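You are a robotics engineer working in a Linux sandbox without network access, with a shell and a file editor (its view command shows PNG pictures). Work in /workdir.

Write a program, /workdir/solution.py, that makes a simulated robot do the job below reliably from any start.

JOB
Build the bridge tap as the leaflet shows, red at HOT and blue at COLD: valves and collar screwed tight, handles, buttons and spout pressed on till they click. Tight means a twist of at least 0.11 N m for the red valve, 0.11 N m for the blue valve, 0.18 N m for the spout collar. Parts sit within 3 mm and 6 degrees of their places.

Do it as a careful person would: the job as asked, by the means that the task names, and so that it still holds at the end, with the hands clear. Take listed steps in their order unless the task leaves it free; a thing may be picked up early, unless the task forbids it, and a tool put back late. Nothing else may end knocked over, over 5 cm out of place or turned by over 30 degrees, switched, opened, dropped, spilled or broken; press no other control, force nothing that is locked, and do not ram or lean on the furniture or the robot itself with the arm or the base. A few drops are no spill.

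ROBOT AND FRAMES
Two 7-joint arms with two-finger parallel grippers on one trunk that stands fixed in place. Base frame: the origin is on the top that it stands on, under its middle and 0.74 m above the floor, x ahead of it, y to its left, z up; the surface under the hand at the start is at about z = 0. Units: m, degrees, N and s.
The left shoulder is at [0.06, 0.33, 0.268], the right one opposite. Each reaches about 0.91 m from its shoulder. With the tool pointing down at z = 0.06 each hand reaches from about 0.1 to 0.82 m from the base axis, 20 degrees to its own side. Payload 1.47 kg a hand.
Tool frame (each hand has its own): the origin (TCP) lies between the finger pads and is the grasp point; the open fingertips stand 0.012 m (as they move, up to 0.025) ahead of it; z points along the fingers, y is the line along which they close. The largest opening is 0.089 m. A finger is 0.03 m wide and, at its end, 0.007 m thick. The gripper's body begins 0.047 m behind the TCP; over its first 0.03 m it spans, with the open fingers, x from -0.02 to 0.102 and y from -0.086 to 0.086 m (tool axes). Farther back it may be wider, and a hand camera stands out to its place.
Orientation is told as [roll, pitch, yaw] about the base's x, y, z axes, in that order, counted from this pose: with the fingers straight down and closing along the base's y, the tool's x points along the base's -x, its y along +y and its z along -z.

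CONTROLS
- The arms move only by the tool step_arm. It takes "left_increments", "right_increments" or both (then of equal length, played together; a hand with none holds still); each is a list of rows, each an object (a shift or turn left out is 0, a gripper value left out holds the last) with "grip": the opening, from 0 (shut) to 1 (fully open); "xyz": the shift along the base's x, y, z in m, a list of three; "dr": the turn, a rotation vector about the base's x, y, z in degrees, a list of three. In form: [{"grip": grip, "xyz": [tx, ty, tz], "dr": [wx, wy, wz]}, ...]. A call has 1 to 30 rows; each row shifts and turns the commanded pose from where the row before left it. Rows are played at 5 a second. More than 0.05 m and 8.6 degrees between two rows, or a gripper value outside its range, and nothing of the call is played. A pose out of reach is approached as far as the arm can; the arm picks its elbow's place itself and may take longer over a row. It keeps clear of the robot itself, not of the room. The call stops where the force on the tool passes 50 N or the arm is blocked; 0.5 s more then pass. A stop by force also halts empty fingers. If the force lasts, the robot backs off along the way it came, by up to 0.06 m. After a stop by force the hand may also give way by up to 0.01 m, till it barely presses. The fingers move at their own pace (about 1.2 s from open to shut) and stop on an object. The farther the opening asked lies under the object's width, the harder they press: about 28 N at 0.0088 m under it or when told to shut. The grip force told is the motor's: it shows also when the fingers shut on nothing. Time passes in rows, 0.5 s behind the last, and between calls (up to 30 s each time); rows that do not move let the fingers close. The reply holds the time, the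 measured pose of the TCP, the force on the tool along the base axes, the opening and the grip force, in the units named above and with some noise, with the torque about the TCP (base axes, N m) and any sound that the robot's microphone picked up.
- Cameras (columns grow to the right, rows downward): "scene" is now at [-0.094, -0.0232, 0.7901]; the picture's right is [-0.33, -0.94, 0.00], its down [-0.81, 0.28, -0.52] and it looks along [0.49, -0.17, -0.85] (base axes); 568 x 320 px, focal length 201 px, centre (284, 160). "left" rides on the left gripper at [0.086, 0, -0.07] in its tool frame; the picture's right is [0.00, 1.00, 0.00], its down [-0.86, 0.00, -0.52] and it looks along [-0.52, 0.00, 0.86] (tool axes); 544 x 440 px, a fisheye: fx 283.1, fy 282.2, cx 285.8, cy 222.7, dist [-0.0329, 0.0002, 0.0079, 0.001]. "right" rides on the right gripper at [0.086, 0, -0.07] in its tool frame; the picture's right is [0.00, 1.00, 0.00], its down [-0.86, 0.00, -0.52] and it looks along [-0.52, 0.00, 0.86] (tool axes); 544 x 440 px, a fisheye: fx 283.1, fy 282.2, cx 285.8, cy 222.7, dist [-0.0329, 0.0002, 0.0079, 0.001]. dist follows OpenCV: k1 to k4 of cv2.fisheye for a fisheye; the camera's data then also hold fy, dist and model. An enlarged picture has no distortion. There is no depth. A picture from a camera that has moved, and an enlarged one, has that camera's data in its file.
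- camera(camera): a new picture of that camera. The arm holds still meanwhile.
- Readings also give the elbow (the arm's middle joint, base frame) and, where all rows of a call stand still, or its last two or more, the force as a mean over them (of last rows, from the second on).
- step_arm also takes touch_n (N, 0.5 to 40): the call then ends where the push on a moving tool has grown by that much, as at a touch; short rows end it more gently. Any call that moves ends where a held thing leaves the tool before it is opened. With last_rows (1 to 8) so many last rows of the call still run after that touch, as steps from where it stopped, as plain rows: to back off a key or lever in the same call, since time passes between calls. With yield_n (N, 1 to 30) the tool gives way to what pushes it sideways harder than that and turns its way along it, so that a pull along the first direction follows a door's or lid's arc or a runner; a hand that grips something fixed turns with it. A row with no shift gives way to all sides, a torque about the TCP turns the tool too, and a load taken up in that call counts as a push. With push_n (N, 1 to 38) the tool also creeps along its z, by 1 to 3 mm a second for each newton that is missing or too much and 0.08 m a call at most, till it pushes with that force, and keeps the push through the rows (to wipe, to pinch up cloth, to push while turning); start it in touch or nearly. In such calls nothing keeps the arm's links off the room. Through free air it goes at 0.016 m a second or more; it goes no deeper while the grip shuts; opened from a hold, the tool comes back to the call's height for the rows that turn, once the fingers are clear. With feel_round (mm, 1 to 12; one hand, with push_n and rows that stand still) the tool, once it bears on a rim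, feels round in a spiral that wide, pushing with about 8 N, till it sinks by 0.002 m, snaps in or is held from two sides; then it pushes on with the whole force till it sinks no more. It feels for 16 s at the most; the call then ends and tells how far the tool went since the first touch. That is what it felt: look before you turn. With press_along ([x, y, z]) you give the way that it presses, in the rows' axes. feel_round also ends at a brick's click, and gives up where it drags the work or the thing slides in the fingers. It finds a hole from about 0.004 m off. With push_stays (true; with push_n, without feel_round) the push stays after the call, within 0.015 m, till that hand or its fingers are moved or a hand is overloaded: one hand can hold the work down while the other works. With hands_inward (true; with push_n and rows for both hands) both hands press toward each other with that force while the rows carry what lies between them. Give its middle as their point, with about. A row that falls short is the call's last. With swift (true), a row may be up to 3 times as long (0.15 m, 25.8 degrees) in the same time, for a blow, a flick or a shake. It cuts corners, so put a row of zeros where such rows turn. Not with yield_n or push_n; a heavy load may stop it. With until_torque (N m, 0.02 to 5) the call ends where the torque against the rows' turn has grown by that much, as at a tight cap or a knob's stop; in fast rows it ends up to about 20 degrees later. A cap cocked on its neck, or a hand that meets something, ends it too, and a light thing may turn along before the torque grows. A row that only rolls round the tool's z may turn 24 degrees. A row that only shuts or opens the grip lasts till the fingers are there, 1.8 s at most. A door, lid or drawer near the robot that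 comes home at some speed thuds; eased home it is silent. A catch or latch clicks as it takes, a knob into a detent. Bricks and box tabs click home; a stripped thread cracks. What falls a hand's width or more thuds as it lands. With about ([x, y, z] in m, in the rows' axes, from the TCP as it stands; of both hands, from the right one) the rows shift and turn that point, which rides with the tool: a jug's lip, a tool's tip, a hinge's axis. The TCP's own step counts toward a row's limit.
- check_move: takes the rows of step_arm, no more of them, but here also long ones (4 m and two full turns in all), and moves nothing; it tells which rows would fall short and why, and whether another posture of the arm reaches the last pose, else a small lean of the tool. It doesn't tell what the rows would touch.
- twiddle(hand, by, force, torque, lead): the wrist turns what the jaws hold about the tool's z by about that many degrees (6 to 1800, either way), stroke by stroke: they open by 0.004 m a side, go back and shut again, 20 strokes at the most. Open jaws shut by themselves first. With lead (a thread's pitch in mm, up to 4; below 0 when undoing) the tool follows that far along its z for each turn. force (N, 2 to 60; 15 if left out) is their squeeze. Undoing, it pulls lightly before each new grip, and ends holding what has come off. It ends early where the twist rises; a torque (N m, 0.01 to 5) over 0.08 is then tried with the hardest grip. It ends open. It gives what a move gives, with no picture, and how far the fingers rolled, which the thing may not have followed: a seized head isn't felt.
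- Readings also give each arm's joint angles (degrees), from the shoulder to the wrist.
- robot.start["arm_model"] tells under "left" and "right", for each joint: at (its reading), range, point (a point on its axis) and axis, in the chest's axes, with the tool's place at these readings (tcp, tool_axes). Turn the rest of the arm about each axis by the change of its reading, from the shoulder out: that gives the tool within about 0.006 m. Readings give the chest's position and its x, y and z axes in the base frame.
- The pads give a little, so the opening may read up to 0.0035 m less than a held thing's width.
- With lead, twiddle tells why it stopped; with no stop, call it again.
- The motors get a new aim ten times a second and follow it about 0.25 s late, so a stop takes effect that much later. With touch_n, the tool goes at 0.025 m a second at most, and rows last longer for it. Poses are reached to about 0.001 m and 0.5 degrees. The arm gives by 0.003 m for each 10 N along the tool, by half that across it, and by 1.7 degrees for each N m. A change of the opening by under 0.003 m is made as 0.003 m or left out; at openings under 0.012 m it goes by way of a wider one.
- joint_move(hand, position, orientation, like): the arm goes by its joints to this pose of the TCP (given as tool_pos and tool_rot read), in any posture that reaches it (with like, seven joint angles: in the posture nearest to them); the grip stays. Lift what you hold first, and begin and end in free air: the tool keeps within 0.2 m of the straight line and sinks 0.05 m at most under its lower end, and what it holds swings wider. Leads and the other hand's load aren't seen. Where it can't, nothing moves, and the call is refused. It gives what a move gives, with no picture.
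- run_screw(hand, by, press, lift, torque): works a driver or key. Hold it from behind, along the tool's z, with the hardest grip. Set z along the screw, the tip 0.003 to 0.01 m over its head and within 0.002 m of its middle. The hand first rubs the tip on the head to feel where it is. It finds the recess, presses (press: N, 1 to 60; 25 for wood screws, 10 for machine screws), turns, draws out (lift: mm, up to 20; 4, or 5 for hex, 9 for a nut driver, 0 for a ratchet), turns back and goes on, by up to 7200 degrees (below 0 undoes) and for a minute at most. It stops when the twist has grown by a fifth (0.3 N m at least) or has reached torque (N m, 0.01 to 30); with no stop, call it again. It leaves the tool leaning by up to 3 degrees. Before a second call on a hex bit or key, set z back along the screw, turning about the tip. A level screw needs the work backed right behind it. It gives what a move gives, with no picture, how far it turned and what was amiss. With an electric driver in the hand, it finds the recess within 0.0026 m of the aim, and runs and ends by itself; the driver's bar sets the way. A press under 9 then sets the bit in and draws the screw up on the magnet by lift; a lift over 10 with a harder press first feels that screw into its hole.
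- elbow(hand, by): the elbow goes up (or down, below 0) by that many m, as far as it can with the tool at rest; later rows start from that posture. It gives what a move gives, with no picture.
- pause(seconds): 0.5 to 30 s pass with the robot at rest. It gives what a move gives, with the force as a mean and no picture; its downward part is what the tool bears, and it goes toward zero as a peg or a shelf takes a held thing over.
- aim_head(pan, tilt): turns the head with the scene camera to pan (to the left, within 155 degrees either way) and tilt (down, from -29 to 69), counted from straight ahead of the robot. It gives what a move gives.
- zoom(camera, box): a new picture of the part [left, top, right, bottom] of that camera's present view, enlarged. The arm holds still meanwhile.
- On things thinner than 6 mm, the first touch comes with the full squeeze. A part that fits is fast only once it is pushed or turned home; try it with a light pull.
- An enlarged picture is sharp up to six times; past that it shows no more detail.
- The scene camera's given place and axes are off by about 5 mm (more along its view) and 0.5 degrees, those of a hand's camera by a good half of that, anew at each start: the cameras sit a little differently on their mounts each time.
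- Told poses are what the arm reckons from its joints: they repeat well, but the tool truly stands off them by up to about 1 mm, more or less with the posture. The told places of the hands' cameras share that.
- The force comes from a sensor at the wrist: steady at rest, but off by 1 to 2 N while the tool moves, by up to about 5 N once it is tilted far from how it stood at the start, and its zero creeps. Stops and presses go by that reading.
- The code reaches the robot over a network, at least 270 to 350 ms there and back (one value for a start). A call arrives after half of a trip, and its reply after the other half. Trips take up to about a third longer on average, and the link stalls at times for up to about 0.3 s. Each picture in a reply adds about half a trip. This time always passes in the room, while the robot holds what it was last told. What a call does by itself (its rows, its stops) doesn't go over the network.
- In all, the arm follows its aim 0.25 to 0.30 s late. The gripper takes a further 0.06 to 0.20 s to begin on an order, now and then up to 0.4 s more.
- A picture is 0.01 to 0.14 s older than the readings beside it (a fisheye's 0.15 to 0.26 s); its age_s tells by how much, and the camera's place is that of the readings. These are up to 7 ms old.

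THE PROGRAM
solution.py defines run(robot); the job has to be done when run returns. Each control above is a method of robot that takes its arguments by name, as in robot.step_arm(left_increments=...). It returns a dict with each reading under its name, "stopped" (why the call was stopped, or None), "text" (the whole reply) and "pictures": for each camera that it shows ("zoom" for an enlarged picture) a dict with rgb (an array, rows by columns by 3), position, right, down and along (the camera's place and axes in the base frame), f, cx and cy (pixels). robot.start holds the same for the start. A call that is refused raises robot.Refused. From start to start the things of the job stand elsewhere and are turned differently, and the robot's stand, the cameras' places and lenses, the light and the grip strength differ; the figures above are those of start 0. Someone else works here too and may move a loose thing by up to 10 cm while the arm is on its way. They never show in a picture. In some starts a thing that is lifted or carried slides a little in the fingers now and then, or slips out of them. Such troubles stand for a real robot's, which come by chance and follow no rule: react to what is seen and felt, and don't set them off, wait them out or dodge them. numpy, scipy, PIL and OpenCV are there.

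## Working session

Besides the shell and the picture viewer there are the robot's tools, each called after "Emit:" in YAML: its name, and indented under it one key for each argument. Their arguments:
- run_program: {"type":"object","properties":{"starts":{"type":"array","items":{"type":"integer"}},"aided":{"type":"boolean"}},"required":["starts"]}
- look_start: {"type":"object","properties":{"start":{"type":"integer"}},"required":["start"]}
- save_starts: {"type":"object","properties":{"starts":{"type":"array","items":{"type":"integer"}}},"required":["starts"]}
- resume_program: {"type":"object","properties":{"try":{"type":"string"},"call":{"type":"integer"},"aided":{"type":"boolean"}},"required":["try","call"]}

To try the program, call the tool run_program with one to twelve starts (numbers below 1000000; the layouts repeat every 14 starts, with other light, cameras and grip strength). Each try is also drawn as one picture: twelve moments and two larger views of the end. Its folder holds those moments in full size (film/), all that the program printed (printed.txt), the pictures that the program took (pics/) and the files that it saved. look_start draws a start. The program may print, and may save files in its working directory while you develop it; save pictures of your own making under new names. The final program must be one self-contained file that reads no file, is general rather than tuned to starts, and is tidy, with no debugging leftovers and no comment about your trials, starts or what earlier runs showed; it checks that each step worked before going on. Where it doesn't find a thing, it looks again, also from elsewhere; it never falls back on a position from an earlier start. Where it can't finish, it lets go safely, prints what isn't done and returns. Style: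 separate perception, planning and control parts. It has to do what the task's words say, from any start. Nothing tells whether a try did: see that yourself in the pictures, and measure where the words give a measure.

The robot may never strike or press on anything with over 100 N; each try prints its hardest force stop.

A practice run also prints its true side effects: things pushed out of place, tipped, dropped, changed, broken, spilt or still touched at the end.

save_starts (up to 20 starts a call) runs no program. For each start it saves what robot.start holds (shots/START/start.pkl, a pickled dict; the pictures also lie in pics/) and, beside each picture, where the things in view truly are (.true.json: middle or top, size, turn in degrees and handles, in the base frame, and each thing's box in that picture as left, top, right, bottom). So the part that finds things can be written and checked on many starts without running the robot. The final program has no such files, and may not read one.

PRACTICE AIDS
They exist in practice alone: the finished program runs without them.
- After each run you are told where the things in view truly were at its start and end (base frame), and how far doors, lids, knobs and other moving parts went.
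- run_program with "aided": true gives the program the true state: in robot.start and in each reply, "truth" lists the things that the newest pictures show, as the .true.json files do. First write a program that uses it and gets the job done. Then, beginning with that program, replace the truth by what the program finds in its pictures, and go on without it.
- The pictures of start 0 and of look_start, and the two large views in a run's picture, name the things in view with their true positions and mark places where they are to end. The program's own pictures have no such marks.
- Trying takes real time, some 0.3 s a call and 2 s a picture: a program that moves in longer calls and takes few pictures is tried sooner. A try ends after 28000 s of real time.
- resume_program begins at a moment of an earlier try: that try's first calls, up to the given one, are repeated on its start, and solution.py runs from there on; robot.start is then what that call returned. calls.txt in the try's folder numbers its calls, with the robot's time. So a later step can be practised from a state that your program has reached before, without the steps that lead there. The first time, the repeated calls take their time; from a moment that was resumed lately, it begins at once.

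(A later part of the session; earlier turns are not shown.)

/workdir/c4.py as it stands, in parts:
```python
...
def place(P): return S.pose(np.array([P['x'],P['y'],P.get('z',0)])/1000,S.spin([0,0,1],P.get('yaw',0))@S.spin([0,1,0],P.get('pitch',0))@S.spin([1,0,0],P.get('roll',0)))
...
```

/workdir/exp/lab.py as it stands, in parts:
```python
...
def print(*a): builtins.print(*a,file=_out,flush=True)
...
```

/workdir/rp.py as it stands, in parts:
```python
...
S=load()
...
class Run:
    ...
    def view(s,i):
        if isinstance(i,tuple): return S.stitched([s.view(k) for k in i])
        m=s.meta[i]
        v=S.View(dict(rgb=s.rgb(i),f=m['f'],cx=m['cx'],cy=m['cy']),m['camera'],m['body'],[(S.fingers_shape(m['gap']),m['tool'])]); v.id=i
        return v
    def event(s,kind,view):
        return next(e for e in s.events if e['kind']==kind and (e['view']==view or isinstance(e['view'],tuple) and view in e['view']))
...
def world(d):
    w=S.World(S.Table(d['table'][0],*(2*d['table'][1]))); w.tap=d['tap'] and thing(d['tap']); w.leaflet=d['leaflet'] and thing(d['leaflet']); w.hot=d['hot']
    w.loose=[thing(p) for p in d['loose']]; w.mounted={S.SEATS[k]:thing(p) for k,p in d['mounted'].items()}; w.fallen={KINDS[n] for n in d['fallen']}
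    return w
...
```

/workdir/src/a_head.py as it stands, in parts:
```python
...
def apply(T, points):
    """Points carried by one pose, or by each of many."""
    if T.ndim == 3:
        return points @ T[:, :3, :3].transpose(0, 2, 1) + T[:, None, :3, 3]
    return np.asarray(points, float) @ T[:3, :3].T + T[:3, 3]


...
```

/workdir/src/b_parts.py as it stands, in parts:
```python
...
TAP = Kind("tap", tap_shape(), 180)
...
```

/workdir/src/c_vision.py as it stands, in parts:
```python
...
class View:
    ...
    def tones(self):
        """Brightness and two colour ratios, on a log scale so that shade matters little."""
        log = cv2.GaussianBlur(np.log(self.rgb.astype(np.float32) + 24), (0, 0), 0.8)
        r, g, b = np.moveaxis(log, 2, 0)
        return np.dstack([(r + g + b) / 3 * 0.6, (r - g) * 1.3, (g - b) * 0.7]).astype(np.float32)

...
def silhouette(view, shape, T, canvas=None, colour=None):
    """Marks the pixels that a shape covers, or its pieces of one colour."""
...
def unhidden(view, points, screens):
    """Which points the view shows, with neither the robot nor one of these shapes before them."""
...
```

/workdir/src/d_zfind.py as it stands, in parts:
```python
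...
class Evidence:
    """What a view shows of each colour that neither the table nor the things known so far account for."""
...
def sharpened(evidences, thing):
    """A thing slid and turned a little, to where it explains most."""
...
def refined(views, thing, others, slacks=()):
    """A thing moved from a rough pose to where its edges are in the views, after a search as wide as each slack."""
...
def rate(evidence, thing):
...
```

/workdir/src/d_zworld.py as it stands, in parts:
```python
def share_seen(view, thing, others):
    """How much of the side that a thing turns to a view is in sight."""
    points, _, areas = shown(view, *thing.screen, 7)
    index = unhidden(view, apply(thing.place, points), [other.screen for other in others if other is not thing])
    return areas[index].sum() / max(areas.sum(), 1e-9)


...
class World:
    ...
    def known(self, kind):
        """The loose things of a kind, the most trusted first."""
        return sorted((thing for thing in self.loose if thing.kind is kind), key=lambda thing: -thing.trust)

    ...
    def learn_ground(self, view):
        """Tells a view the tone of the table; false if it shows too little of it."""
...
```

View /workdir/m.png

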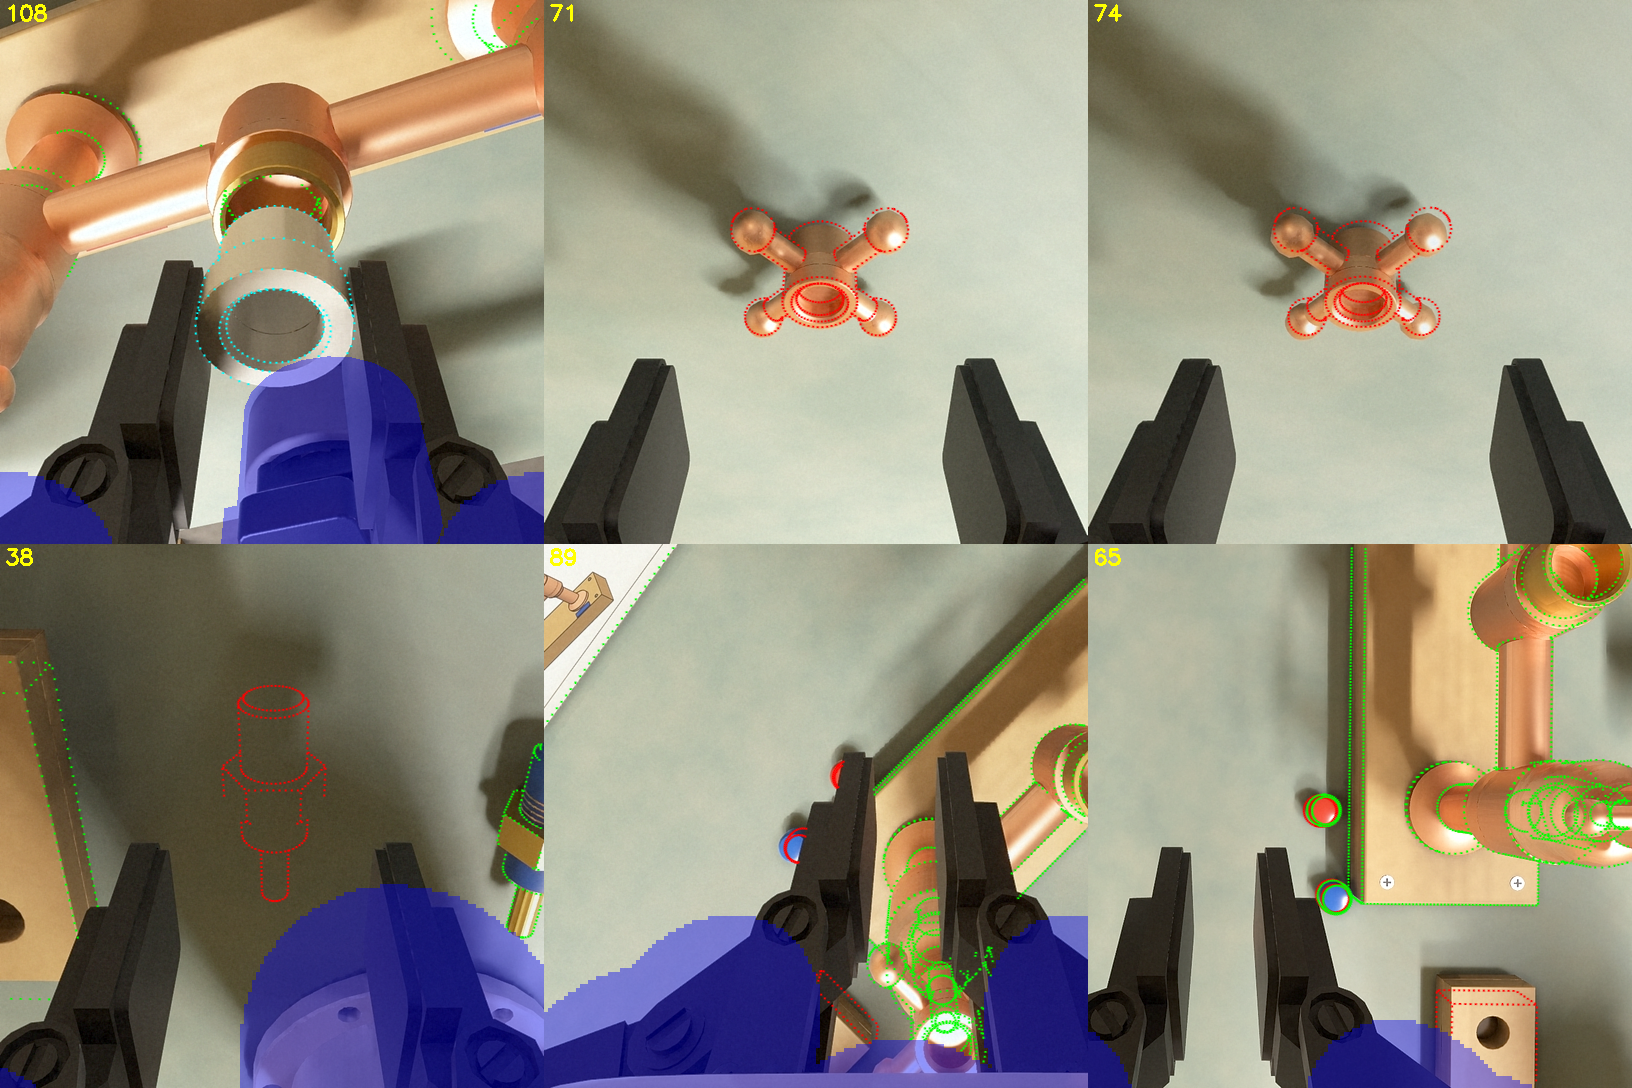

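```bash
cd /workdir && export OMP_NUM_THREADS=1 OPENBLAS_NUM_THREADS=1; cat > t20.py <<'EOF'
from rp import *
r=Run('023_start1')
v=r.view(108); e=r.event('align',108); w=world(e['world'])
for t in w.things:
    pts=S.apply(w.tap.place,S.TAP.shape.points[::10])
    print(t.kind.name,np.round(t.place[:3,3],3),round(t.trust,2),len(S.unhidden(v,pts,[t.screen])))
v=r.view(71); e=r.event('update',71); w=world(e['world']); print(w.learn_ground(v),v.ground)
ev=S.Evidence(v,w.table,w.fixed); h=w.known(S.HANDLE)[0]; print(ev.open.mean(),S.share_seen(v,h,w.things),S.rate(ev,h))
h2=S.sharpened([ev],h); print(S.rate(ev,h2)); h3=S.refined([v],h2,ev.things); print(S.rate(ev,h3))
print(w.table.place,w.table.half)
EOF
python3 t20.py
```

```text
tap [ 0.229 -0.049  0.001] 0.0 159
red valve [0.229 0.039 0.095] 0.0 687
blue valve [ 0.229 -0.137  0.095] 0.0 719
valve shroud [0.229 0.039 0.115] 0.0 668
valve shroud [ 0.229 -0.137  0.115] 0.0 719
cross handle [0.229 0.039 0.15 ] 0.0 719
cross handle [ 0.229 -0.137  0.15 ] 0.0 719
red index button [0.229 0.039 0.167] 0.0 719
blue index button [ 0.229 -0.137  0.167] 0.0 719
leaflet [0.576 0.013 0.001] 0.0 719
valve block [0.198 0.2   0.   ] 1.78 719
spout collar [ 0.204 -0.187  0.03 ] 0.17 719
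spout block [ 0.229 -0.453  0.   ] 1.53 719
swan neck spout [ 0.247 -0.428  0.01 ] 1.56 719
spout collar [ 0.303 -0.198  0.   ] 1.79 719
True [ 3.233448   -0.03863144  0.07821441]
0.8551882839532872 1.0 Rating(seen=np.float64(1.0), colour=np.float64(0.4225548141947343), edges=np.float64(0.5548891790395973), clear=np.float64(1.0), news=np.float64(0.29758674104874944), area=np.float64(0.0009945349751064457))
Rating(seen=np.float64(1.0), colour=np.float64(0.4174882214233153), edges=np.float64(0.6503173690613787), clear=np.float64(1.0), news=np.float64(0.3821591152088876), area=np.float64(0.0009958189740934041))
Rating(seen=np.float64(1.0), colour=np.float64(0.4271069055995893), edges=np.float64(0.6668024968976378), clear=np.float64(1.0), news=np.float64(0.38460686250402637), area=np.float64(0.0009953364463156267))
[[ 1.     0.     0.     0.325]
 [ 0.     1.     0.    -0.055]
 [ 0.     0.     1.     0.   ]
 [ 0.     0.     0.     1.   ]] [0.41 0.69]
```

```bash
cd /workdir && export OMP_NUM_THREADS=1 OPENBLAS_NUM_THREADS=1; cat > t21.py <<'EOF'
from rp import *
import matplotlib; matplotlib.use('Agg'); import matplotlib.pyplot as plt
r=Run('023_start1'); fig,ax=plt.subplots(2,3,figsize=(15,9)); 
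for a,i in zip(ax.ravel(),(71,70,84,60,48,54)):
    v=r.view(i); e=r.event('update',i); w=world(e['world']); w.learn_ground(v)
    ev=S.Evidence(v,w.table,w.fixed)
    h=max(w.known(S.HANDLE)+w.known(S.SHROUD),key=lambda t:S.share_seen(v,t,w.things)); h=S.refined([v],S.sharpened([ev],h),ev.things)
    m=cv2.erode(S.silhouette(v,*h.screen),np.ones((3,3),np.uint8))>0
    t=v.tones[m]-v.ground; a.scatter(t[:,1],t[:,2],c=t[:,0],s=2); a.plot([.12,.72],[-.03,.19],'r'); a.set_xlim(-.2,1); a.set_ylim(-.2,.5); a.set_title(f'{i} {np.round(v.ground,2)} {S.rate(ev,h).colour:.2f}')
plt.tight_layout(); plt.savefig('m.png',dpi=70)
EOF
python3 t21.py
```

```text
Traceback (most recent call last):
  File "/workdir/t21.py", line 2, in <module>
    import matplotlib; matplotlib.use('Agg'); import matplotlib.pyplot as plt
    ^^^^^^^^^^^^^^^^^
ModuleNotFoundError: No module named 'matplotlib'
```

View /workdir/m.png

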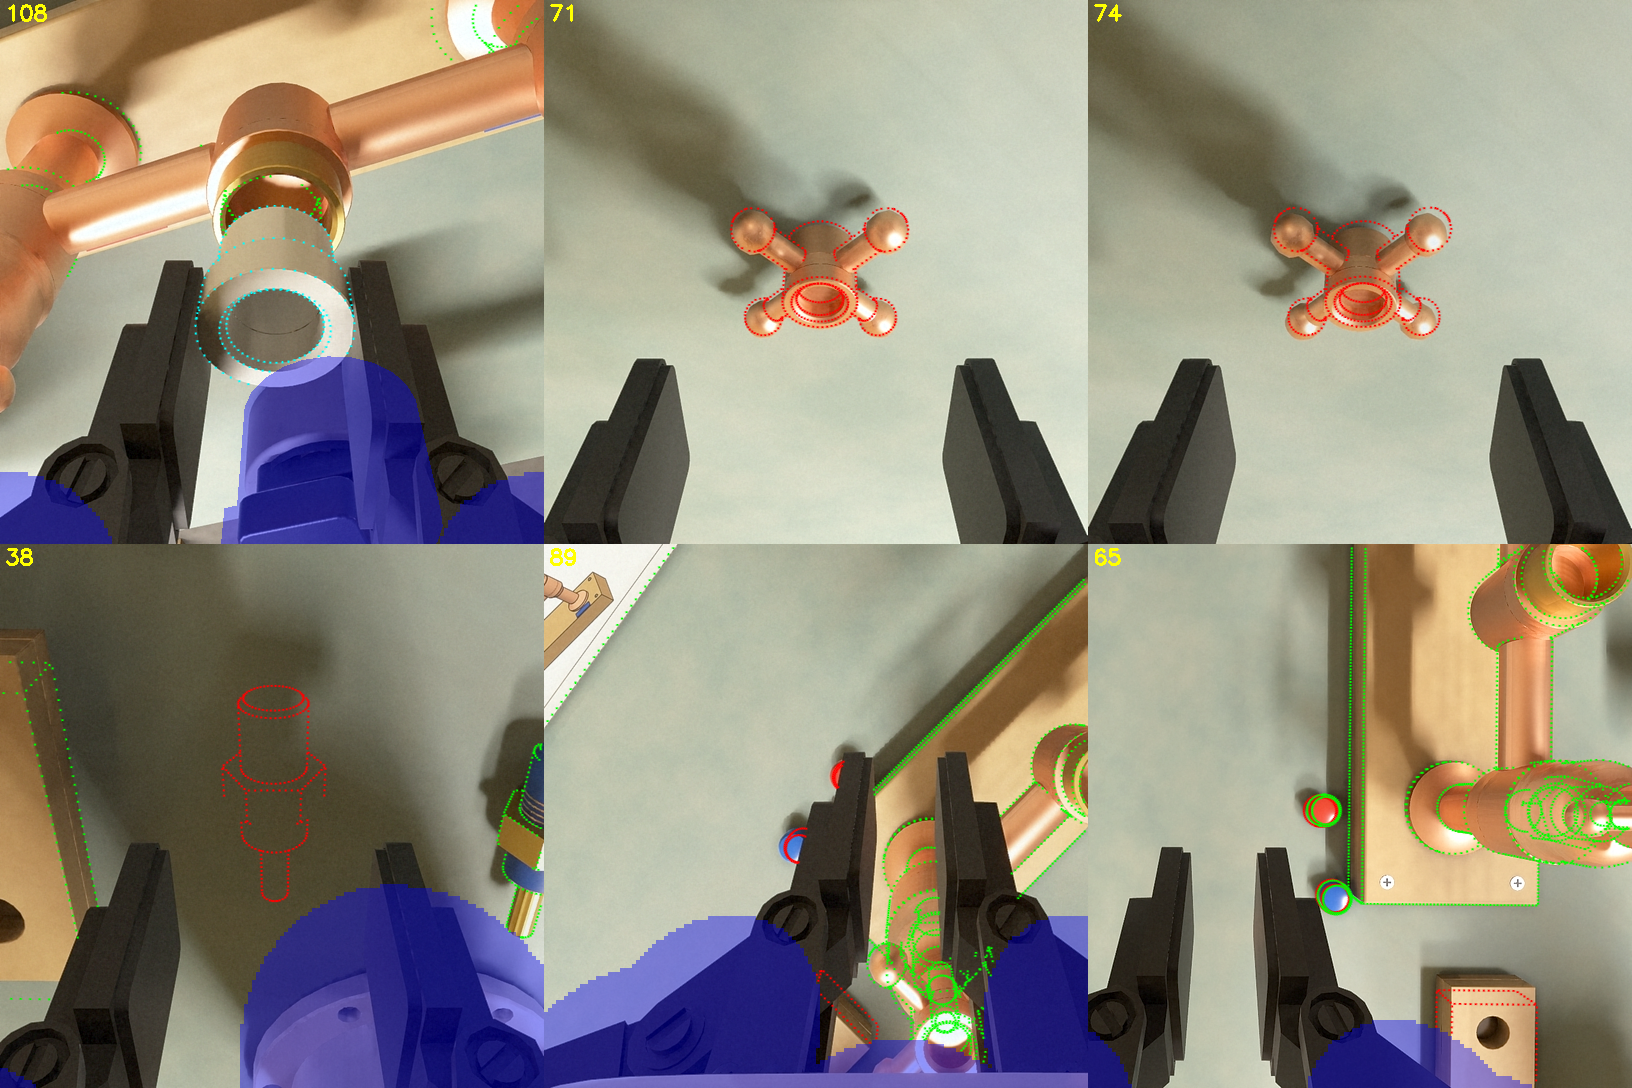

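```bash
cd /workdir && export OMP_NUM_THREADS=1 OPENBLAS_NUM_THREADS=1; cat > t21.py <<'EOF'
from rp import *
np.set_printoptions(precision=2,suppress=True,linewidth=200)
r=Run('023_start1')
for i in (71,70,84,60,48,54):
    v=r.view(i); e=r.event('update',i); w=world(e['world']); w.learn_ground(v)
    ev=S.Evidence(v,w.table,w.fixed)
    h=max(w.known(S.HANDLE)+w.known(S.SHROUD),key=lambda t:S.share_seen(v,t,w.things)); h=S.refined([v],S.sharpened([ev],h),ev.things)
    m=cv2.erode(S.silhouette(v,*h.screen),np.ones((3,3),np.uint8))>0
    t=v.tones[m]-v.ground
    out=[]
    for lo in np.arange(0.1,0.8,0.1):
        s=(t[:,1]>lo)&(t[:,1]<lo+.1)
        if s.mean()>.03: out.append('%.2f(%.0f%%): %+.2f'%(lo+.05,100*s.mean(),np.median(t[s,2]-(-.03+(t[s,1]-.12)*.22/.6))))
    print(i,h.kind.name,v.ground,'%.2f'%S.rate(ev,h).colour,' '.join(out))
EOF
python3 t21.py
```

```text
71 cross handle [ 3.23 -0.04  0.08] 0.43 0.25(3%): +0.07 0.35(14%): +0.09 0.45(28%): +0.09 0.55(23%): +0.09 0.65(12%): +0.07 0.75(8%): +0.04
70 cross handle [ 3.18 -0.03  0.08] 0.78 0.15(17%): +0.04 0.25(22%): +0.04 0.35(18%): +0.05 0.45(19%): +0.06 0.55(14%): +0.07 0.65(3%): +0.05
84 cross handle [ 3.2  -0.03  0.09] 0.69 0.25(5%): +0.06 0.35(14%): +0.07 0.45(22%): +0.06 0.55(25%): +0.06 0.65(15%): +0.04 0.75(4%): +0.01
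60 cross handle [ 3.18 -0.03  0.09] 0.71 0.25(4%): +0.08 0.35(10%): +0.07 0.45(26%): +0.07 0.55(24%): +0.05 0.65(12%): +0.03 0.75(8%): +0.01
48 valve shroud [ 3.04 -0.04  0.09] 0.83 0.35(8%): +0.06 0.45(49%): +0.06 0.55(19%): +0.04 0.65(13%): +0.06
54 valve shroud [ 3.08 -0.02  0.09] 0.76 0.35(11%): +0.07 0.45(47%): +0.07 0.55(27%): +0.05 0.65(9%): +0.05
```

```bash
cd /workdir && awk '$1>=72 && $1<=107' runs/023_start1/moves.txt | cut -c1-230; grep -c REFUSED runs/023_start*/out.txt; sed -n 80,95p runs/023_start1/calls.txt
```

```text
72 125.5 step r (7, {'xyz': [-0.0, 0.0, -0.0043], 'dr': [-0.0372, 0.0196, -0.0438]}) {'touch_n': 7} | [0.12, 0.0893, 0.0508] [-0.4, -0.5, -17.1] F [0.0, -0.1, 0.0] M [0.03, 0.01, 0.0] 0.0397 0.1 [ 82.  10.   0. 138.  -1.  32. -80.
73 127.4 step r (5, {'xyz': [-0.0, 0.0, -0.004], 'dr': [0.0436, -0.0015, 0.0395]}) {'touch_n': 7} | [0.1203, 0.0897, 0.0305] [-0.4, -0.5, -17.0] F [-0.3, 0.0, 0.0] M [0.02, -0.04, 0.01] 0.0397 0.0 [ 81.  13.   1. 138.  -1.  29. -8
74 129.1 step r (1, {'grip': 0.0})  | [0.1203, 0.0897, 0.0308] [-0.4, -0.5, -17.1] F [-0.3, -0.2, 0.3] M [0.02, -0.02, 0.01] 0.0275 27.8 [ 81.  13.   1. 138.  -1.  29. -80.]  
75 130.9 step r (5, {'xyz': [0.0, 0.0, 0.01], 'dr': [0.0, 0.0, 0.0]})  | [0.1201, 0.0893, 0.0809] [-0.3, -0.5, -17.1] F [-0.3, 0.0, -0.9] M [0.01, -0.05, 0.0] 0.0275 28.2 [ 81.   6.   1. 137.  -1.  38. -80.]  
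77 135.0 join r [ 64. -24.  -5. 138.   4.  47. -65.]  | [0.2728, 0.0386, 0.2815] [14.7, 13.3, -57.1] F [-0.4, -0.7, -0.3] M [0.1, -0.05, -0.01] 0.0273 28.0 [ 65. -24.  -6. 138.   4.  47. -65.]  
78 136.7 join r [ 47. -54. -12. 138.  10.  57. -50.]  | [0.3255, -0.1158, 0.4489] [17.4, 39.1, -90.2] F [-0.3, -1.5, -0.2] M [0.14, 0.0, 0.04] 0.0273 27.9 [ 46. -54. -12. 138.  10.  57. -50.]  
79 139.3 join r [ 30. -84. -19. 139.  15.  67. -35.]  | [0.2546, -0.2756, 0.5513] [2.3, 65.9, -124.7] F [0.4, -2.6, -0.3] M [0.12, 0.06, 0.23] 0.0273 27.5 [-35. -64. -12. 133.  58. 105. -75.]  
81 147.7 join r [-28. -66. -10. 126.  58. 107. -65.]  | [0.22, -0.2291, 0.5893] [1.1, 64.1, -121.1] F [0.2, -2.4, -0.2] M [0.11, 0.06, 0.19] 0.0273 27.7 [-29. -66. -10. 126.  59. 108. -66.]  
82 148.9 join r [-20. -68.  -8. 119.  59. 108. -56.]  | [0.1717, -0.1858, 0.6215] [0.4, 61.8, -117.0] F [0.1, -2.2, -0.4] M [0.15, 0.03, 0.14] 0.0273 28.2 [-23. -67.  -8. 118.  60. 111. -57.]  
83 150.3 join r [-13. -70.  -6. 112.  59. 110. -46.]  | [0.1101, -0.1513, 0.6462] [0.7, 60.4, -112.5] F [0.3, -2.3, -0.5] M [0.16, 0.04, 0.14] 0.0273 27.5 [-10. -70.  -6. 112.  58. 108. -45.]  
84 151.5 join r [ -6. -72.  -4. 105.  60. 112. -36.]  | [0.0384, -0.1289, 0.6627] [1.1, 59.2, -108.4] F [0.3, -2.0, -0.9] M [0.19, 0.03, 0.11] 0.0273 27.7 [ -5. -72.  -4. 105.  60. 112. -36.]  
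85 152.8 join r [  2. -74.  -2.  98.  60. 114. -27.]  | [-0.041, -0.1223, 0.6714] [2.3, 58.0, -103.2] F [0.1, -2.2, -0.2] M [0.13, 0.03, 0.09] 0.0273 28.3 [  0. -74.  -2.  98.  61. 115. -28.]  
86 154.1 join r [  9. -76.   0.  91.  61. 116. -17.]  | [-0.1221, -0.1331, 0.6707] [2.5, 57.6, -99.4] F [0.4, -2.3, -0.6] M [0.18, 0.05, 0.1] 0.0273 27.9 [ 11. -76.   1.  91.  59. 114. -16.]  
87 156.1 join r [ 16. -78.   2.  84.  62. 118.  -8.]  | [-0.2011, -0.1617, 0.6617] [4.1, 57.8, -94.3] F [-0.1, -2.1, -0.6] M [0.17, 0.02, 0.03] 0.0273 27.7 [ 17. -78.   2.  84.  61. 117.  -8.]  
88 158.2 join r [ 16. -78.  11.  82.  53. 117. -17.]  | [-0.1989, -0.1248, 0.6278] [25.5, 47.3, -78.3] F [0.3, -1.9, -0.4] M [0.15, 0.05, 0.11] 0.0273 28.1 [ 18. -78.  12.  82.  52. 116. -16.]  
89 160.7 join r [ 16. -78.  21.  79.  44. 116. -26.]  | [-0.1987, -0.0961, 0.5948] [39.0, 33.3, -69.2] F [0.4, -2.2, 0.5] M [0.1, 0.11, 0.16] 0.0273 27.3 [ 71. -38.  55.  82. -16. 101.  20.]  
90 162.0 join r [ 16. -78.  30.  77.  36. 115. -36.]  | [-0.2001, -0.0722, 0.5641] [48.1, 18.1, -64.0] F [0.5, -2.0, 0.1] M [0.14, 0.13, 0.2] 0.0273 28.1 [ 60. -33.  68.  79. -21. 108.  10.]  
91 163.3 join r [ 13. -80.  37.  81.  34. 112. -27.]  | [-0.181, -0.0279, 0.5287] [47.5, 19.3, -73.6] F [-0.1, -1.7, 0.2] M [0.11, 0.08, 0.16] 0.0273 27.9 [ 51. -32.  73.  82. -21. 105.  18.]  
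92 164.6 join r [ 10. -82.  43.  85.  32. 108. -19.]  | [-0.155, 0.0127, 0.4906] [47.5, 20.8, -83.0] F [0.5, -2.3, -0.3] M [0.2, 0.08, 0.25] 0.0273 28.0 [ 41. -33.  78.  86. -19. 102.  24.]  
94 166.8 step l (5, {})  | [0.2721, 0.5426, 0.3998] [0.0, -0.1, 45.1] F [0.2, 0.1, 0.1] M [0.0, 0.01, -0.01] 0.016 0.1 [  28.  -51.  -38.  115.  -30.  107. -143.]  
95 168.7 step r (5, {})  | [-0.1553, 0.0123, 0.4908] [47.5, 20.8, -82.9] F [0.2, -1.8, -0.3] M [0.15, 0.07, 0.19] 0.0273 27.5 [ 41. -33.  78.  86. -19. 102.  24.]  
96 174.1 join r [ 54. -47.  64.  67. -32. 106.   3.]  | [-0.2098, -0.1442, 0.6983] [74.0, 34.1, -54.6] F [0.4, -3.0, -0.7] M [0.11, 0.02, 0.34] 0.0273 27.8 [ 56. -43.  69.  66. -38. 109.   6.]  
97 176.0 join r [ 30. -54.  26.  54.  -4. 106. -10.]  | [-0.0708, -0.2, 0.7995] [61.2, 54.3, -78.4] F [0.6, -1.9, -0.4] M [0.06, 0.07, 0.26] 0.0273 28.1 [ 30. -54.  26.  54.  -3. 106. -10.]  
98 177.6 join r [ 33. -33.  20.  81.  -4.  83.  -6.]  | [0.2193, -0.03, 0.7135] [25.2, 44.2, -110.1] F [0.3, -2.4, -0.4] M [0.21, 0.05, 0.23] 0.0273 28.1 [ 32. -33.  20.  81.  -3.  83.  -6.]  
99 180.1 join r [ 36. -12.  13. 107.  -3.  61.  -2.]  | [0.3932, 0.0554, 0.4205] [6.8, 23.9, -126.0] F [-0.3, -1.0, -0.3] M [0.11, -0.01, 0.04] 0.0273 27.6 [ 35. -12.  14. 107.  -2.  61.  -2.]  
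100 181.7 join r [ 39.   9.   7. 133.  -2.  39.   3.]  | [0.3695, -0.0105, 0.0822] [0.3, -0.2, -135.0] F [-0.6, -0.4, -0.8] M [0.07, -0.09, 0.0] 0.0273 27.4 [ 38.   9.   8. 133.  -2.  39.   3.]  
101 182.8 step r (1, {})  | [0.3695, -0.0102, 0.0824] [0.2, -0.2, -135.0] F [-0.4, -0.2, -0.6] M [0.05, -0.05, 0.0] 0.0273 27.8 [ 38.   9.   8. 133.  -2.  39.   3.]  
103 184.9 step r (2, {'xyz': [0.0002, 0.0001, -0.0153], 'dr': [-0.1651, -0.1623, 0.0291]})  | [0.3704, -0.0104, 0.0518] [0.6, 0.1, -135.0] F [-0.5, -0.3, -0.6] M [0.04, -0.07, 0.0] 0.0273 27.6 [ 38.  13.   7. 134.  -4.  33.   4.] 
104 187.7 step r (8, {'xyz': [-0.0001, 0.0001, -0.0027], 'dr': [-0.0325, 0.0213, 0.0071]}) {'touch_n': 3} | [0.3696, -0.0096, 0.0315] [0.9, -0.3, -135.0] F [-0.3, -0.4, 0.3] M [0.04, -0.03, 0.0] 0.0273 28.1 [ 39.  16.   7. 134.  -
105 189.2 step r (1, {'grip': 0.4426})  | [0.3696, -0.0096, 0.0314] [0.9, -0.3, -135.0] F [-0.1, -0.4, 0.0] M [0.07, -0.01, 0.0] 0.0389 0.0 [ 39.  16.   7. 134.  -6.  31.   6.]  
106 191.3 step r (6, {'xyz': [-0.0, 0.0, 0.0042], 'dr': [0.0, 0.0, 0.0]}) {'touch_n': 7} | [0.3692, -0.0096, 0.0566] [0.9, -0.3, -135.0] F [-0.1, -0.1, -0.1] M [0.01, -0.02, 0.0] 0.0389 0.1 [ 39.  12.   8. 133.  -4.  35.   5.]  
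107 192.7 step r (2, {'xyz': [-0.0, 0.0001, 0.0125], 'dr': [0.0, 0.0, 0.0]})  | [0.369, -0.0094, 0.0814] [0.9, -0.3, -135.0] F [-0.2, -0.2, -0.4] M [0.03, -0.03, 0.0] 0.0389 0.0 [ 38.   9.   8. 133.  -4.  39.   4.]  
runs/023_start1/out.txt:3
runs/023_start4/out.txt:0
80 147.7 s joint_move
81 148.9 s joint_move
82 150.3 s joint_move
83 151.5 s joint_move
84 152.8 s joint_move
85 154.1 s joint_move
86 156.1 s joint_move
87 158.2 s joint_move
88 160.7 s joint_move
89 162.0 s joint_move
90 163.3 s joint_move
91 164.6 s joint_move
92 166.8 s step_arm
93 168.7 s step_arm
94 174.1 s joint_move
95 176.0 s joint_move
```

```bash
cd /workdir && awk '$1>=146 && $1<=205' runs/023_start1/moves.txt | cut -c1-215
```

```text
146 255.9 join r [  20.   -7.   -2.  118.   21.  102. -139.]  | [0.3136, -0.1485, 0.283] [-6.3, 39.1, -26.4] F [-0.2, -0.3, -0.9] M [0.07, 0.07, -0.03] 0.0399 0.0 [  13.   -7.    5.  118.   22.  102. -140.]  
147 257.8 join r [  28.  -37.  -20.  115.  -10.  112. -132.]  | [0.2929, -0.3583, 0.4062] [-7.5, 9.3, -38.0] F [-0.2, -0.1, -0.3] M [0.0, -0.01, 0.01] 0.0399 0.0 [  28.  -37.  -20.  116.  -10.  111. -132.]  
148 259.5 join r [  36.  -67.  -38.  113.  -42.  121. -126.]  | [0.2101, -0.5905, 0.3997] [0.2, 0.0, -59.8] F [-0.3, -0.4, 0.0] M [0.06, -0.03, 0.0] 0.0399 0.0 [  35.  -66.  -39.  113.  -41.  120. -127.]  
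149 260.6 step r (1, {})  | [0.2102, -0.5895, 0.3995] [0.0, -0.2, -59.7] F [-0.4, -0.3, -0.1] M [0.04, -0.06, 0.0] 0.0399 0.0 [  35.  -66.  -38.  113.  -41.  120. -127.]  
150 263.4 join l [ 46. -43. -32. 126. -23.  91. -57.]  | [0.3718, 0.3585, 0.3564] [-2.8, -1.2, 102.9] F [0.2, 0.1, 0.0] M [-0.02, 0.02, -0.01] 0.016 0.1 [ 43. -42. -30. 126. -22.  90. -58.]  
151 266.1 join l [ 64. -35. -26. 136. -17.  75.  29.]  | [0.3469, 0.1669, 0.2849] [-1.0, 1.9, 162.8] F [0.0, 0.6, -0.2] M [-0.09, -0.02, -0.01] 0.016 0.1 [ 60. -34. -24. 136. -15.  75.  27.]  
152 268.9 join l [ 82. -26. -20. 146. -10.  60. 114.]  | [0.2273, 0.0409, 0.1975] [0.0, 0.1, -134.2] F [0.3, 0.2, -0.1] M [-0.02, 0.03, 0.0] 0.016 0.0 [ 80. -26. -18. 146. -10.  59. 114.]  
153 270.0 step l (1, {})  | [0.227, 0.0406, 0.198] [0.1, 0.1, -134.2] F [0.5, 0.1, 0.0] M [-0.01, 0.05, -0.01] 0.016 0.0 [ 80. -26. -18. 146.  -9.  60. 114.]  
154 271.5 step l (1, {'grip': 0.4144})  | [0.227, 0.0406, 0.198] [0.1, 0.1, -134.2] F [0.3, 0.2, 0.0] M [-0.02, 0.04, 0.0] 0.0372 0.0 [ 80. -26. -18. 146.  -9.  60. 114.]  
156 273.6 step l (2, {'xyz': [0.0016, -0.0006, -0.0124], 'dr': [-0.0026, 0.0707, 1.2813]})  | [0.2307, 0.0398, 0.1736] [-0.2, 0.0, -131.6] F [0.3, 0.0, 0.3] M [0.01, 0.03, 0.0] 0.0372 0.0 [ 79. -23. -19. 148.  -9.  
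157 275.7 step l (6, {'xyz': [-0.0001, -0.0001, -0.0042], 'dr': [-0.0221, -0.0249, -0.0062]}) {'touch_n': 7} | [0.2302, 0.0392, 0.1485] [-0.2, 0.0, -131.7] F [0.5, -0.2, 0.6] M [0.02, 0.05, 0.0] 0.0372 0.1 [ 79. -20
158 277.4 step l (1, {'grip': 0.0})  | [0.2297, 0.0396, 0.1482] [-0.3, 0.0, -131.7] F [-1.3, 0.7, 0.7] M [0.1, 0.05, 0.01] 0.0239 27.2 [ 79. -20. -19. 150.  -8.  50. 115.]  
159 281.0 step l (12, {'dr': [0.0, 0.0, -20.0], 'xyz': [0.0, 0.0, -0.0001]}) {'until_torque': 0.1} | [0.2307, 0.0397, 0.1468] [0.3, -0.2, -11.9] F [1.6, 3.5, 1.2] M [0.04, -0.13, 0.0] 0.0239 28.0 [ 122.  -38.  -60. 
160 283.0 step l (1, {'grip': 0.4144})  | [0.2308, 0.0397, 0.1467] [0.3, -0.2, -12.1] F [0.2, -0.1, 0.2] M [0.02, 0.01, 0.0] 0.0372 0.1 [ 122.  -38.  -60.  148.  -39.   60. -102.]  
161 286.1 step l (11, {'dr': [0.0, 0.0, 21.8364], 'xyz': [0.0, 0.0, -0.0]})  | [0.2302, 0.0395, 0.1466] [0.0, -0.2, -131.4] F [0.0, -0.1, 0.0] M [0.01, 0.0, -0.01] 0.0372 0.1 [ 79. -20. -19. 151.  -9.  49. 115.]  
162 287.7 step l (1, {'grip': 0.0})  | [0.2298, 0.0395, 0.1473] [0.0, -0.2, -131.6] F [-1.8, 1.7, 0.5] M [0.01, 0.06, 0.0] 0.0239 28.2 [ 79. -21. -19. 151.  -9.  49. 115.]  
163 291.2 step l (12, {'dr': [0.0, 0.0, -20.0], 'xyz': [0.0, 0.0, -0.0001]}) {'until_torque': 0.1} | [0.2308, 0.0397, 0.1462] [0.3, -0.2, -11.6] F [1.2, 4.5, 1.0] M [0.0, -0.01, 0.01] 0.0239 28.2 [ 122.  -38.  -60. 
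164 292.9 step l (1, {'grip': 0.4144})  | [0.2308, 0.0397, 0.1462] [0.2, -0.2, -11.8] F [0.1, 0.3, 0.2] M [-0.03, 0.0, -0.01] 0.0372 0.0 [ 122.  -38.  -60.  148.  -38.   59. -102.]  
165 295.8 step l (10, {'dr': [0.0, 0.0, 24.0], 'xyz': [0.0, 0.0, -0.0]})  | [0.2298, 0.0392, 0.1454] [0.0, -0.3, -131.3] F [0.4, 0.1, -0.2] M [-0.01, 0.04, -0.01] 0.0372 0.1 [ 79. -20. -19. 151.  -8.  49. 115.]  
166 296.9 step l (1, {'xyz': [0.0005, 0.0001, 0.0001], 'dr': [0.2248, -0.1987, -0.3375]})  | [0.2304, 0.0388, 0.1457] [0.1, 0.3, -131.9] F [-0.3, -0.6, 0.1] M [0.08, -0.05, -0.01] 0.0372 0.1 [ 79. -20. -19. 151.  -9
167 298.0 step l (1, {'xyz': [-0.0001, 0.0005, -0.0002], 'dr': [-0.1571, 0.2744, 0.2628]})  | [0.2302, 0.0392, 0.1457] [0.1, 0.1, -131.8] F [0.0, -0.1, 0.0] M [0.03, -0.03, -0.01] 0.0372 0.1 [ 79. -20. -19. 151.  -9
168 299.7 step l (1, {'grip': 0.0})  | [0.2298, 0.0397, 0.1455] [-0.1, 0.1, -131.8] F [-2.2, 1.3, 0.5] M [0.09, -0.01, -0.01] 0.0239 28.6 [ 79. -20. -19. 151.  -9.  49. 115.]  
169 303.8 step l (12, {'dr': [0.0, 0.0, -20.0], 'xyz': [0.0, 0.0, -0.0001]}) {'until_torque': 0.1} | [0.2302, 0.04, 0.1441] [-0.1, -0.3, -11.7] F [0.3, 0.4, 0.3] M [-0.08, -0.06, -0.02] 0.0239 28.2 [ 121.  -37.  -60
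170 305.3 step l (1, {'grip': 0.4144})  | [0.2302, 0.0401, 0.1441] [-0.1, -0.3, -11.6] F [-0.2, 0.4, 0.3] M [-0.06, -0.05, -0.01] 0.0372 0.0 [ 121.  -37.  -60.  149.  -38.   58. -102.]  
171 308.1 step l (10, {'dr': [0.0, 0.0, 23.99], 'xyz': [0.0, 0.0, -0.0]})  | [0.2305, 0.0393, 0.1439] [-0.1, -0.2, -131.6] F [0.0, 0.0, 0.3] M [0.01, -0.02, -0.02] 0.0372 0.1 [ 78. -20. -18. 151.  -8.  48. 114.]  
172 309.2 step l (1, {'xyz': [-0.0002, 0.0, 0.0003], 'dr': [0.0831, -0.2076, -0.0373]})  | [0.2304, 0.0393, 0.1448] [0.0, -0.2, -131.7] F [-0.1, 0.1, 0.4] M [0.0, -0.04, -0.02] 0.0372 0.1 [ 78. -20. -18. 151.  -8.  
173 310.3 step l (1, {'xyz': [-0.0001, 0.0, -0.0006], 'dr': [0.1494, -0.133, 0.0625]})  | [0.2302, 0.0393, 0.1437] [0.1, 0.5, -131.7] F [-0.2, 0.3, 0.1] M [-0.04, -0.04, -0.02] 0.0372 0.1 [ 78. -20. -18. 151.  -9.  
174 311.4 step l (1, {'xyz': [0.0001, 0.0, 0.0005], 'dr': [-0.307, 0.4071, 0.063]})  | [0.2304, 0.0394, 0.1449] [0.0, -0.3, -131.6] F [0.2, 0.1, -0.1] M [-0.01, 0.01, -0.02] 0.0372 0.1 [ 78. -20. -18. 151.  -8.  49.
175 313.1 step l (1, {'grip': 0.0})  | [0.23, 0.0399, 0.1446] [-0.2, -0.2, -131.7] F [-1.7, 1.9, 0.4] M [0.03, 0.05, -0.02] 0.0239 28.1 [ 78. -20. -18. 151.  -8.  49. 114.]  
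176 317.0 step l (12, {'dr': [0.0, 0.0, -20.0], 'xyz': [0.0, 0.0, -0.0001]}) {'until_torque': 0.1} | [0.2303, 0.0399, 0.1436] [0.0, -0.3, -11.6] F [-0.8, 0.5, 0.2] M [0.04, -0.08, 0.0] 0.0239 27.8 [ 121.  -37.  -60.
177 318.5 step l (1, {'grip': 0.4144})  | [0.2303, 0.0399, 0.1435] [0.0, -0.3, -11.6] F [-0.3, -0.2, 0.1] M [0.04, -0.07, -0.02] 0.0372 0.0 [ 121.  -37.  -60.  149.  -38.   58. -102.]  
178 321.4 step l (10, {'dr': [0.0, 0.0, 23.99], 'xyz': [0.0, 0.0, -0.0]})  | [0.2303, 0.0396, 0.1437] [0.0, -0.4, -131.3] F [0.2, 0.2, 0.5] M [-0.03, 0.01, -0.01] 0.0372 0.1 [ 78. -20. -19. 151.  -8.  48. 115.]  
179 322.5 step l (1, {'xyz': [-0.0, -0.0003, -0.0009], 'dr': [0.2997, -0.2649, -0.3375]})  | [0.2301, 0.0388, 0.1431] [0.0, 0.3, -132.2] F [0.2, -0.2, 0.8] M [0.04, -0.01, -0.01] 0.0372 0.0 [ 79. -20. -19. 151.  -9.
180 323.6 step l (1, {'xyz': [0.0002, 0.0005, -0.0003], 'dr': [-0.2232, 0.2004, 0.5625]})  | [0.2304, 0.0393, 0.1426] [-0.3, 0.0, -131.6] F [0.0, 0.2, 0.4] M [-0.02, -0.02, -0.01] 0.0372 0.1 [ 78. -20. -19. 151.  -8
181 325.1 step l (1, {'grip': 0.0})  | [0.23, 0.0399, 0.1422] [-0.2, -0.4, -131.6] F [-0.9, 1.4, 0.7] M [0.04, 0.1, -0.01] 0.0239 27.9 [ 78. -20. -19. 151.  -8.  48. 114.]  
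182 326.8 step l (4, {'dr': [0.0, 0.0, -15.0], 'xyz': [0.0, 0.0, -0.0001]}) {'until_torque': 0.1} | [0.2298, 0.0401, 0.1419] [-0.1, -0.3, 168.3] F [-3.4, 0.7, 0.5] M [0.02, -0.01, 0.01] 0.0239 27.1 [ 88. -21. -28. 1
183 328.3 step l (3, {'dr': [0.0, 0.0, -5.0], 'xyz': [0.0, 0.0, -0.0]})  | [0.2298, 0.0401, 0.1419] [-0.1, -0.3, 163.1] F [-2.9, 0.8, 0.4] M [0.02, -0.07, 0.02] 0.0239 27.7 [ 88. -21. -29. 151. -13.  49.  53.]  
184 329.8 step l (3, {'dr': [0.0, 0.0, -5.0], 'xyz': [0.0, 0.0, -0.0]})  | [0.2298, 0.0401, 0.1419] [-0.1, -0.3, 158.3] F [-2.6, 0.7, 0.6] M [0.05, -0.04, 0.01] 0.0239 27.8 [ 89. -21. -29. 151. -13.  49.  48.]  
185 331.3 step l (3, {'dr': [0.0, 0.0, -5.0], 'xyz': [0.0, 0.0, -0.0]})  | [0.2299, 0.0401, 0.1419] [-0.1, -0.4, 153.1] F [-3.2, 0.6, 1.0] M [-0.01, -0.01, 0.01] 0.0239 27.9 [ 89. -21. -30. 151. -14.  49.  44.]  
186 332.8 step l (3, {'dr': [0.0, 0.0, -5.0], 'xyz': [0.0, 0.0, -0.0]})  | [0.2299, 0.0402, 0.1418] [-0.1, -0.4, 148.3] F [-2.8, 1.0, 0.6] M [-0.03, -0.01, 0.01] 0.0239 28.4 [ 90. -21. -30. 151. -14.  49.  39.]  
187 334.2 step l (3, {'dr': [0.0, 0.0, -5.0], 'xyz': [0.0, 0.0, -0.0]})  | [0.2299, 0.0402, 0.1418] [-0.1, -0.4, 143.3] F [-2.8, 0.9, 0.6] M [0.01, -0.01, 0.01] 0.0239 27.9 [ 92. -22. -33. 150. -15.  50.  35.]  
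188 335.7 step l (3, {'dr': [0.0, 0.0, -5.0], 'xyz': [0.0, 0.0, -0.0]})  | [0.2299, 0.0402, 0.1418] [-0.1, -0.4, 138.1] F [-3.8, 0.6, 0.5] M [0.01, -0.04, 0.01] 0.0239 28.1 [ 93. -22. -34. 150. -16.  50.  30.]  
189 337.2 step l (3, {'dr': [0.0, 0.0, -5.0], 'xyz': [0.0, 0.0, -0.0]})  | [0.2299, 0.0402, 0.1418] [-0.1, -0.4, 133.5] F [-3.4, 1.0, 0.4] M [0.02, -0.03, 0.03] 0.0239 28.1 [ 94. -22. -34. 150. -16.  50.  26.]  
190 338.7 step l (3, {'dr': [0.0, 0.0, -5.0], 'xyz': [0.0, 0.0, -0.0]})  | [0.2299, 0.0402, 0.1417] [-0.1, -0.4, 128.5] F [-3.5, 1.3, 0.9] M [0.0, -0.08, 0.08] 0.0239 27.7 [ 94. -22. -35. 150. -16.  50.  21.]  
191 340.2 step l (3, {'dr': [0.0, 0.0, -3.0], 'xyz': [0.0, 0.0, -0.0]})  | [0.2299, 0.0403, 0.1417] [0.0, -0.3, 125.4] F [-3.5, 1.1, 0.7] M [-0.01, -0.03, 0.09] 0.0239 27.8 [ 95. -23. -35. 150. -17.  50.  18.]  
192 341.7 step l (3, {'dr': [0.0, 0.0, -3.0], 'xyz': [0.0, 0.0, -0.0]})  | [0.2299, 0.0403, 0.1417] [0.0, -0.3, 122.7] F [-0.6, 0.3, 0.3] M [0.01, -0.04, 0.06] 0.0239 27.7 [ 95. -23. -35. 151. -17.  50.  16.]  
193 343.2 step l (3, {'dr': [0.0, 0.0, -3.0], 'xyz': [0.0, 0.0, -0.0]})  | [0.2299, 0.0403, 0.1417] [0.0, -0.3, 119.9] F [-0.3, 0.2, 0.3] M [0.01, -0.05, 0.12] 0.0239 28.3 [ 95. -23. -36. 151. -17.  50.  13.]  
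194 344.7 step l (3, {'dr': [0.0, 0.0, -1.5], 'xyz': [0.0, 0.0, -0.0]})  | [0.2299, 0.0403, 0.1417] [0.0, -0.3, 118.4] F [0.0, 0.1, 0.1] M [0.0, -0.02, 0.14] 0.0239 27.9 [ 96. -23. -36. 150. -17.  50.  12.]  
195 346.2 step l (3, {'dr': [0.0, 0.0, -1.5], 'xyz': [0.0, 0.0, -0.0]})  | [0.2299, 0.0403, 0.1417] [0.0, -0.3, 116.9] F [0.2, 0.0, 0.2] M [0.04, 0.01, 0.15] 0.0239 28.0 [ 96. -23. -36. 150. -17.  50.  10.]  
196 347.6 step l (3, {'dr': [0.0, 0.0, -1.5], 'xyz': [0.0, 0.0, -0.0]})  | [0.2299, 0.0403, 0.1417] [0.0, -0.3, 115.6] F [-0.2, 0.0, 0.0] M [0.02, -0.03, 0.16] 0.0239 27.9 [ 96. -23. -36. 150. -18.  50.   9.]  
197 349.2 step l (3, {'dr': [0.0, 0.0, -1.5], 'xyz': [0.0, 0.0, -0.0]})  | [0.23, 0.0403, 0.1417] [0.0, -0.3, 114.1] F [0.0, 0.0, 0.2] M [0.03, -0.02, 0.17] 0.0239 27.8 [ 98. -24. -38. 150. -19.  50.   8.]  
198 350.7 step l (3, {'dr': [0.0, 0.0, -1.5], 'xyz': [0.0, 0.0, -0.0]})  | [0.23, 0.0403, 0.1417] [0.0, -0.3, 112.6] F [-0.4, 0.2, 0.4] M [0.0, -0.05, 0.18] 0.0239 28.6 [ 98. -24. -38. 150. -19.  50.   7.]  
199 352.1 step l (3, {'dr': [0.0, 0.0, -1.5], 'xyz': [0.0, 0.0, -0.0]})  | [0.23, 0.0403, 0.1417] [0.0, -0.3, 111.1] F [-0.3, 0.3, 0.4] M [-0.02, -0.02, 0.18] 0.0239 28.0 [ 98. -24. -38. 150. -19.  50.   6.]  
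200 353.7 step l (3, {'dr': [0.0, 0.0, -1.5], 'xyz': [0.0, 0.0, -0.0]})  | [0.23, 0.0403, 0.1417] [0.0, -0.3, 109.4] F [0.0, 0.0, 0.0] M [0.0, 0.02, 0.18] 0.0239 28.3 [ 98. -24. -39. 150. -19.  50.   4.]  
201 355.2 step l (3, {'dr': [0.0, 0.0, -1.5], 'xyz': [0.0, 0.0, -0.0]})  | [0.23, 0.0403, 0.1417] [0.0, -0.3, 107.9] F [-0.2, -0.3, 0.3] M [0.06, -0.01, 0.22] 0.0239 28.4 [ 99. -24. -39. 150. -19.  50.   3.]  
202 356.7 step l (3, {'dr': [0.0, 0.0, -1.5], 'xyz': [0.0, 0.0, -0.0]})  | [0.23, 0.0402, 0.1417] [0.0, -0.3, 106.9] F [-0.4, -0.5, 0.1] M [0.03, 0.02, 0.54] 0.0244 27.9 [ 99. -24. -39. 150. -19.  50.   2.]  
203 358.0 step l (1, {'grip': 0.4144})  | [0.23, 0.0401, 0.1417] [0.0, -0.3, 105.9] F [0.1, -0.1, 0.1] M [0.02, 0.0, -0.01] 0.0372 0.0 [ 99. -24. -39. 150. -19.  50.   1.]  
204 359.9 step l (5, {'xyz': [0.0, 0.0, 0.01], 'dr': [0.0, 0.0, 0.0]})  | [0.2304, 0.04, 0.1919] [0.0, -0.2, 105.9] F [-0.1, -0.3, -0.1] M [0.07, -0.04, -0.01] 0.0372 0.0 [ 97. -29. -35. 146. -19.  60.   1.]  
```

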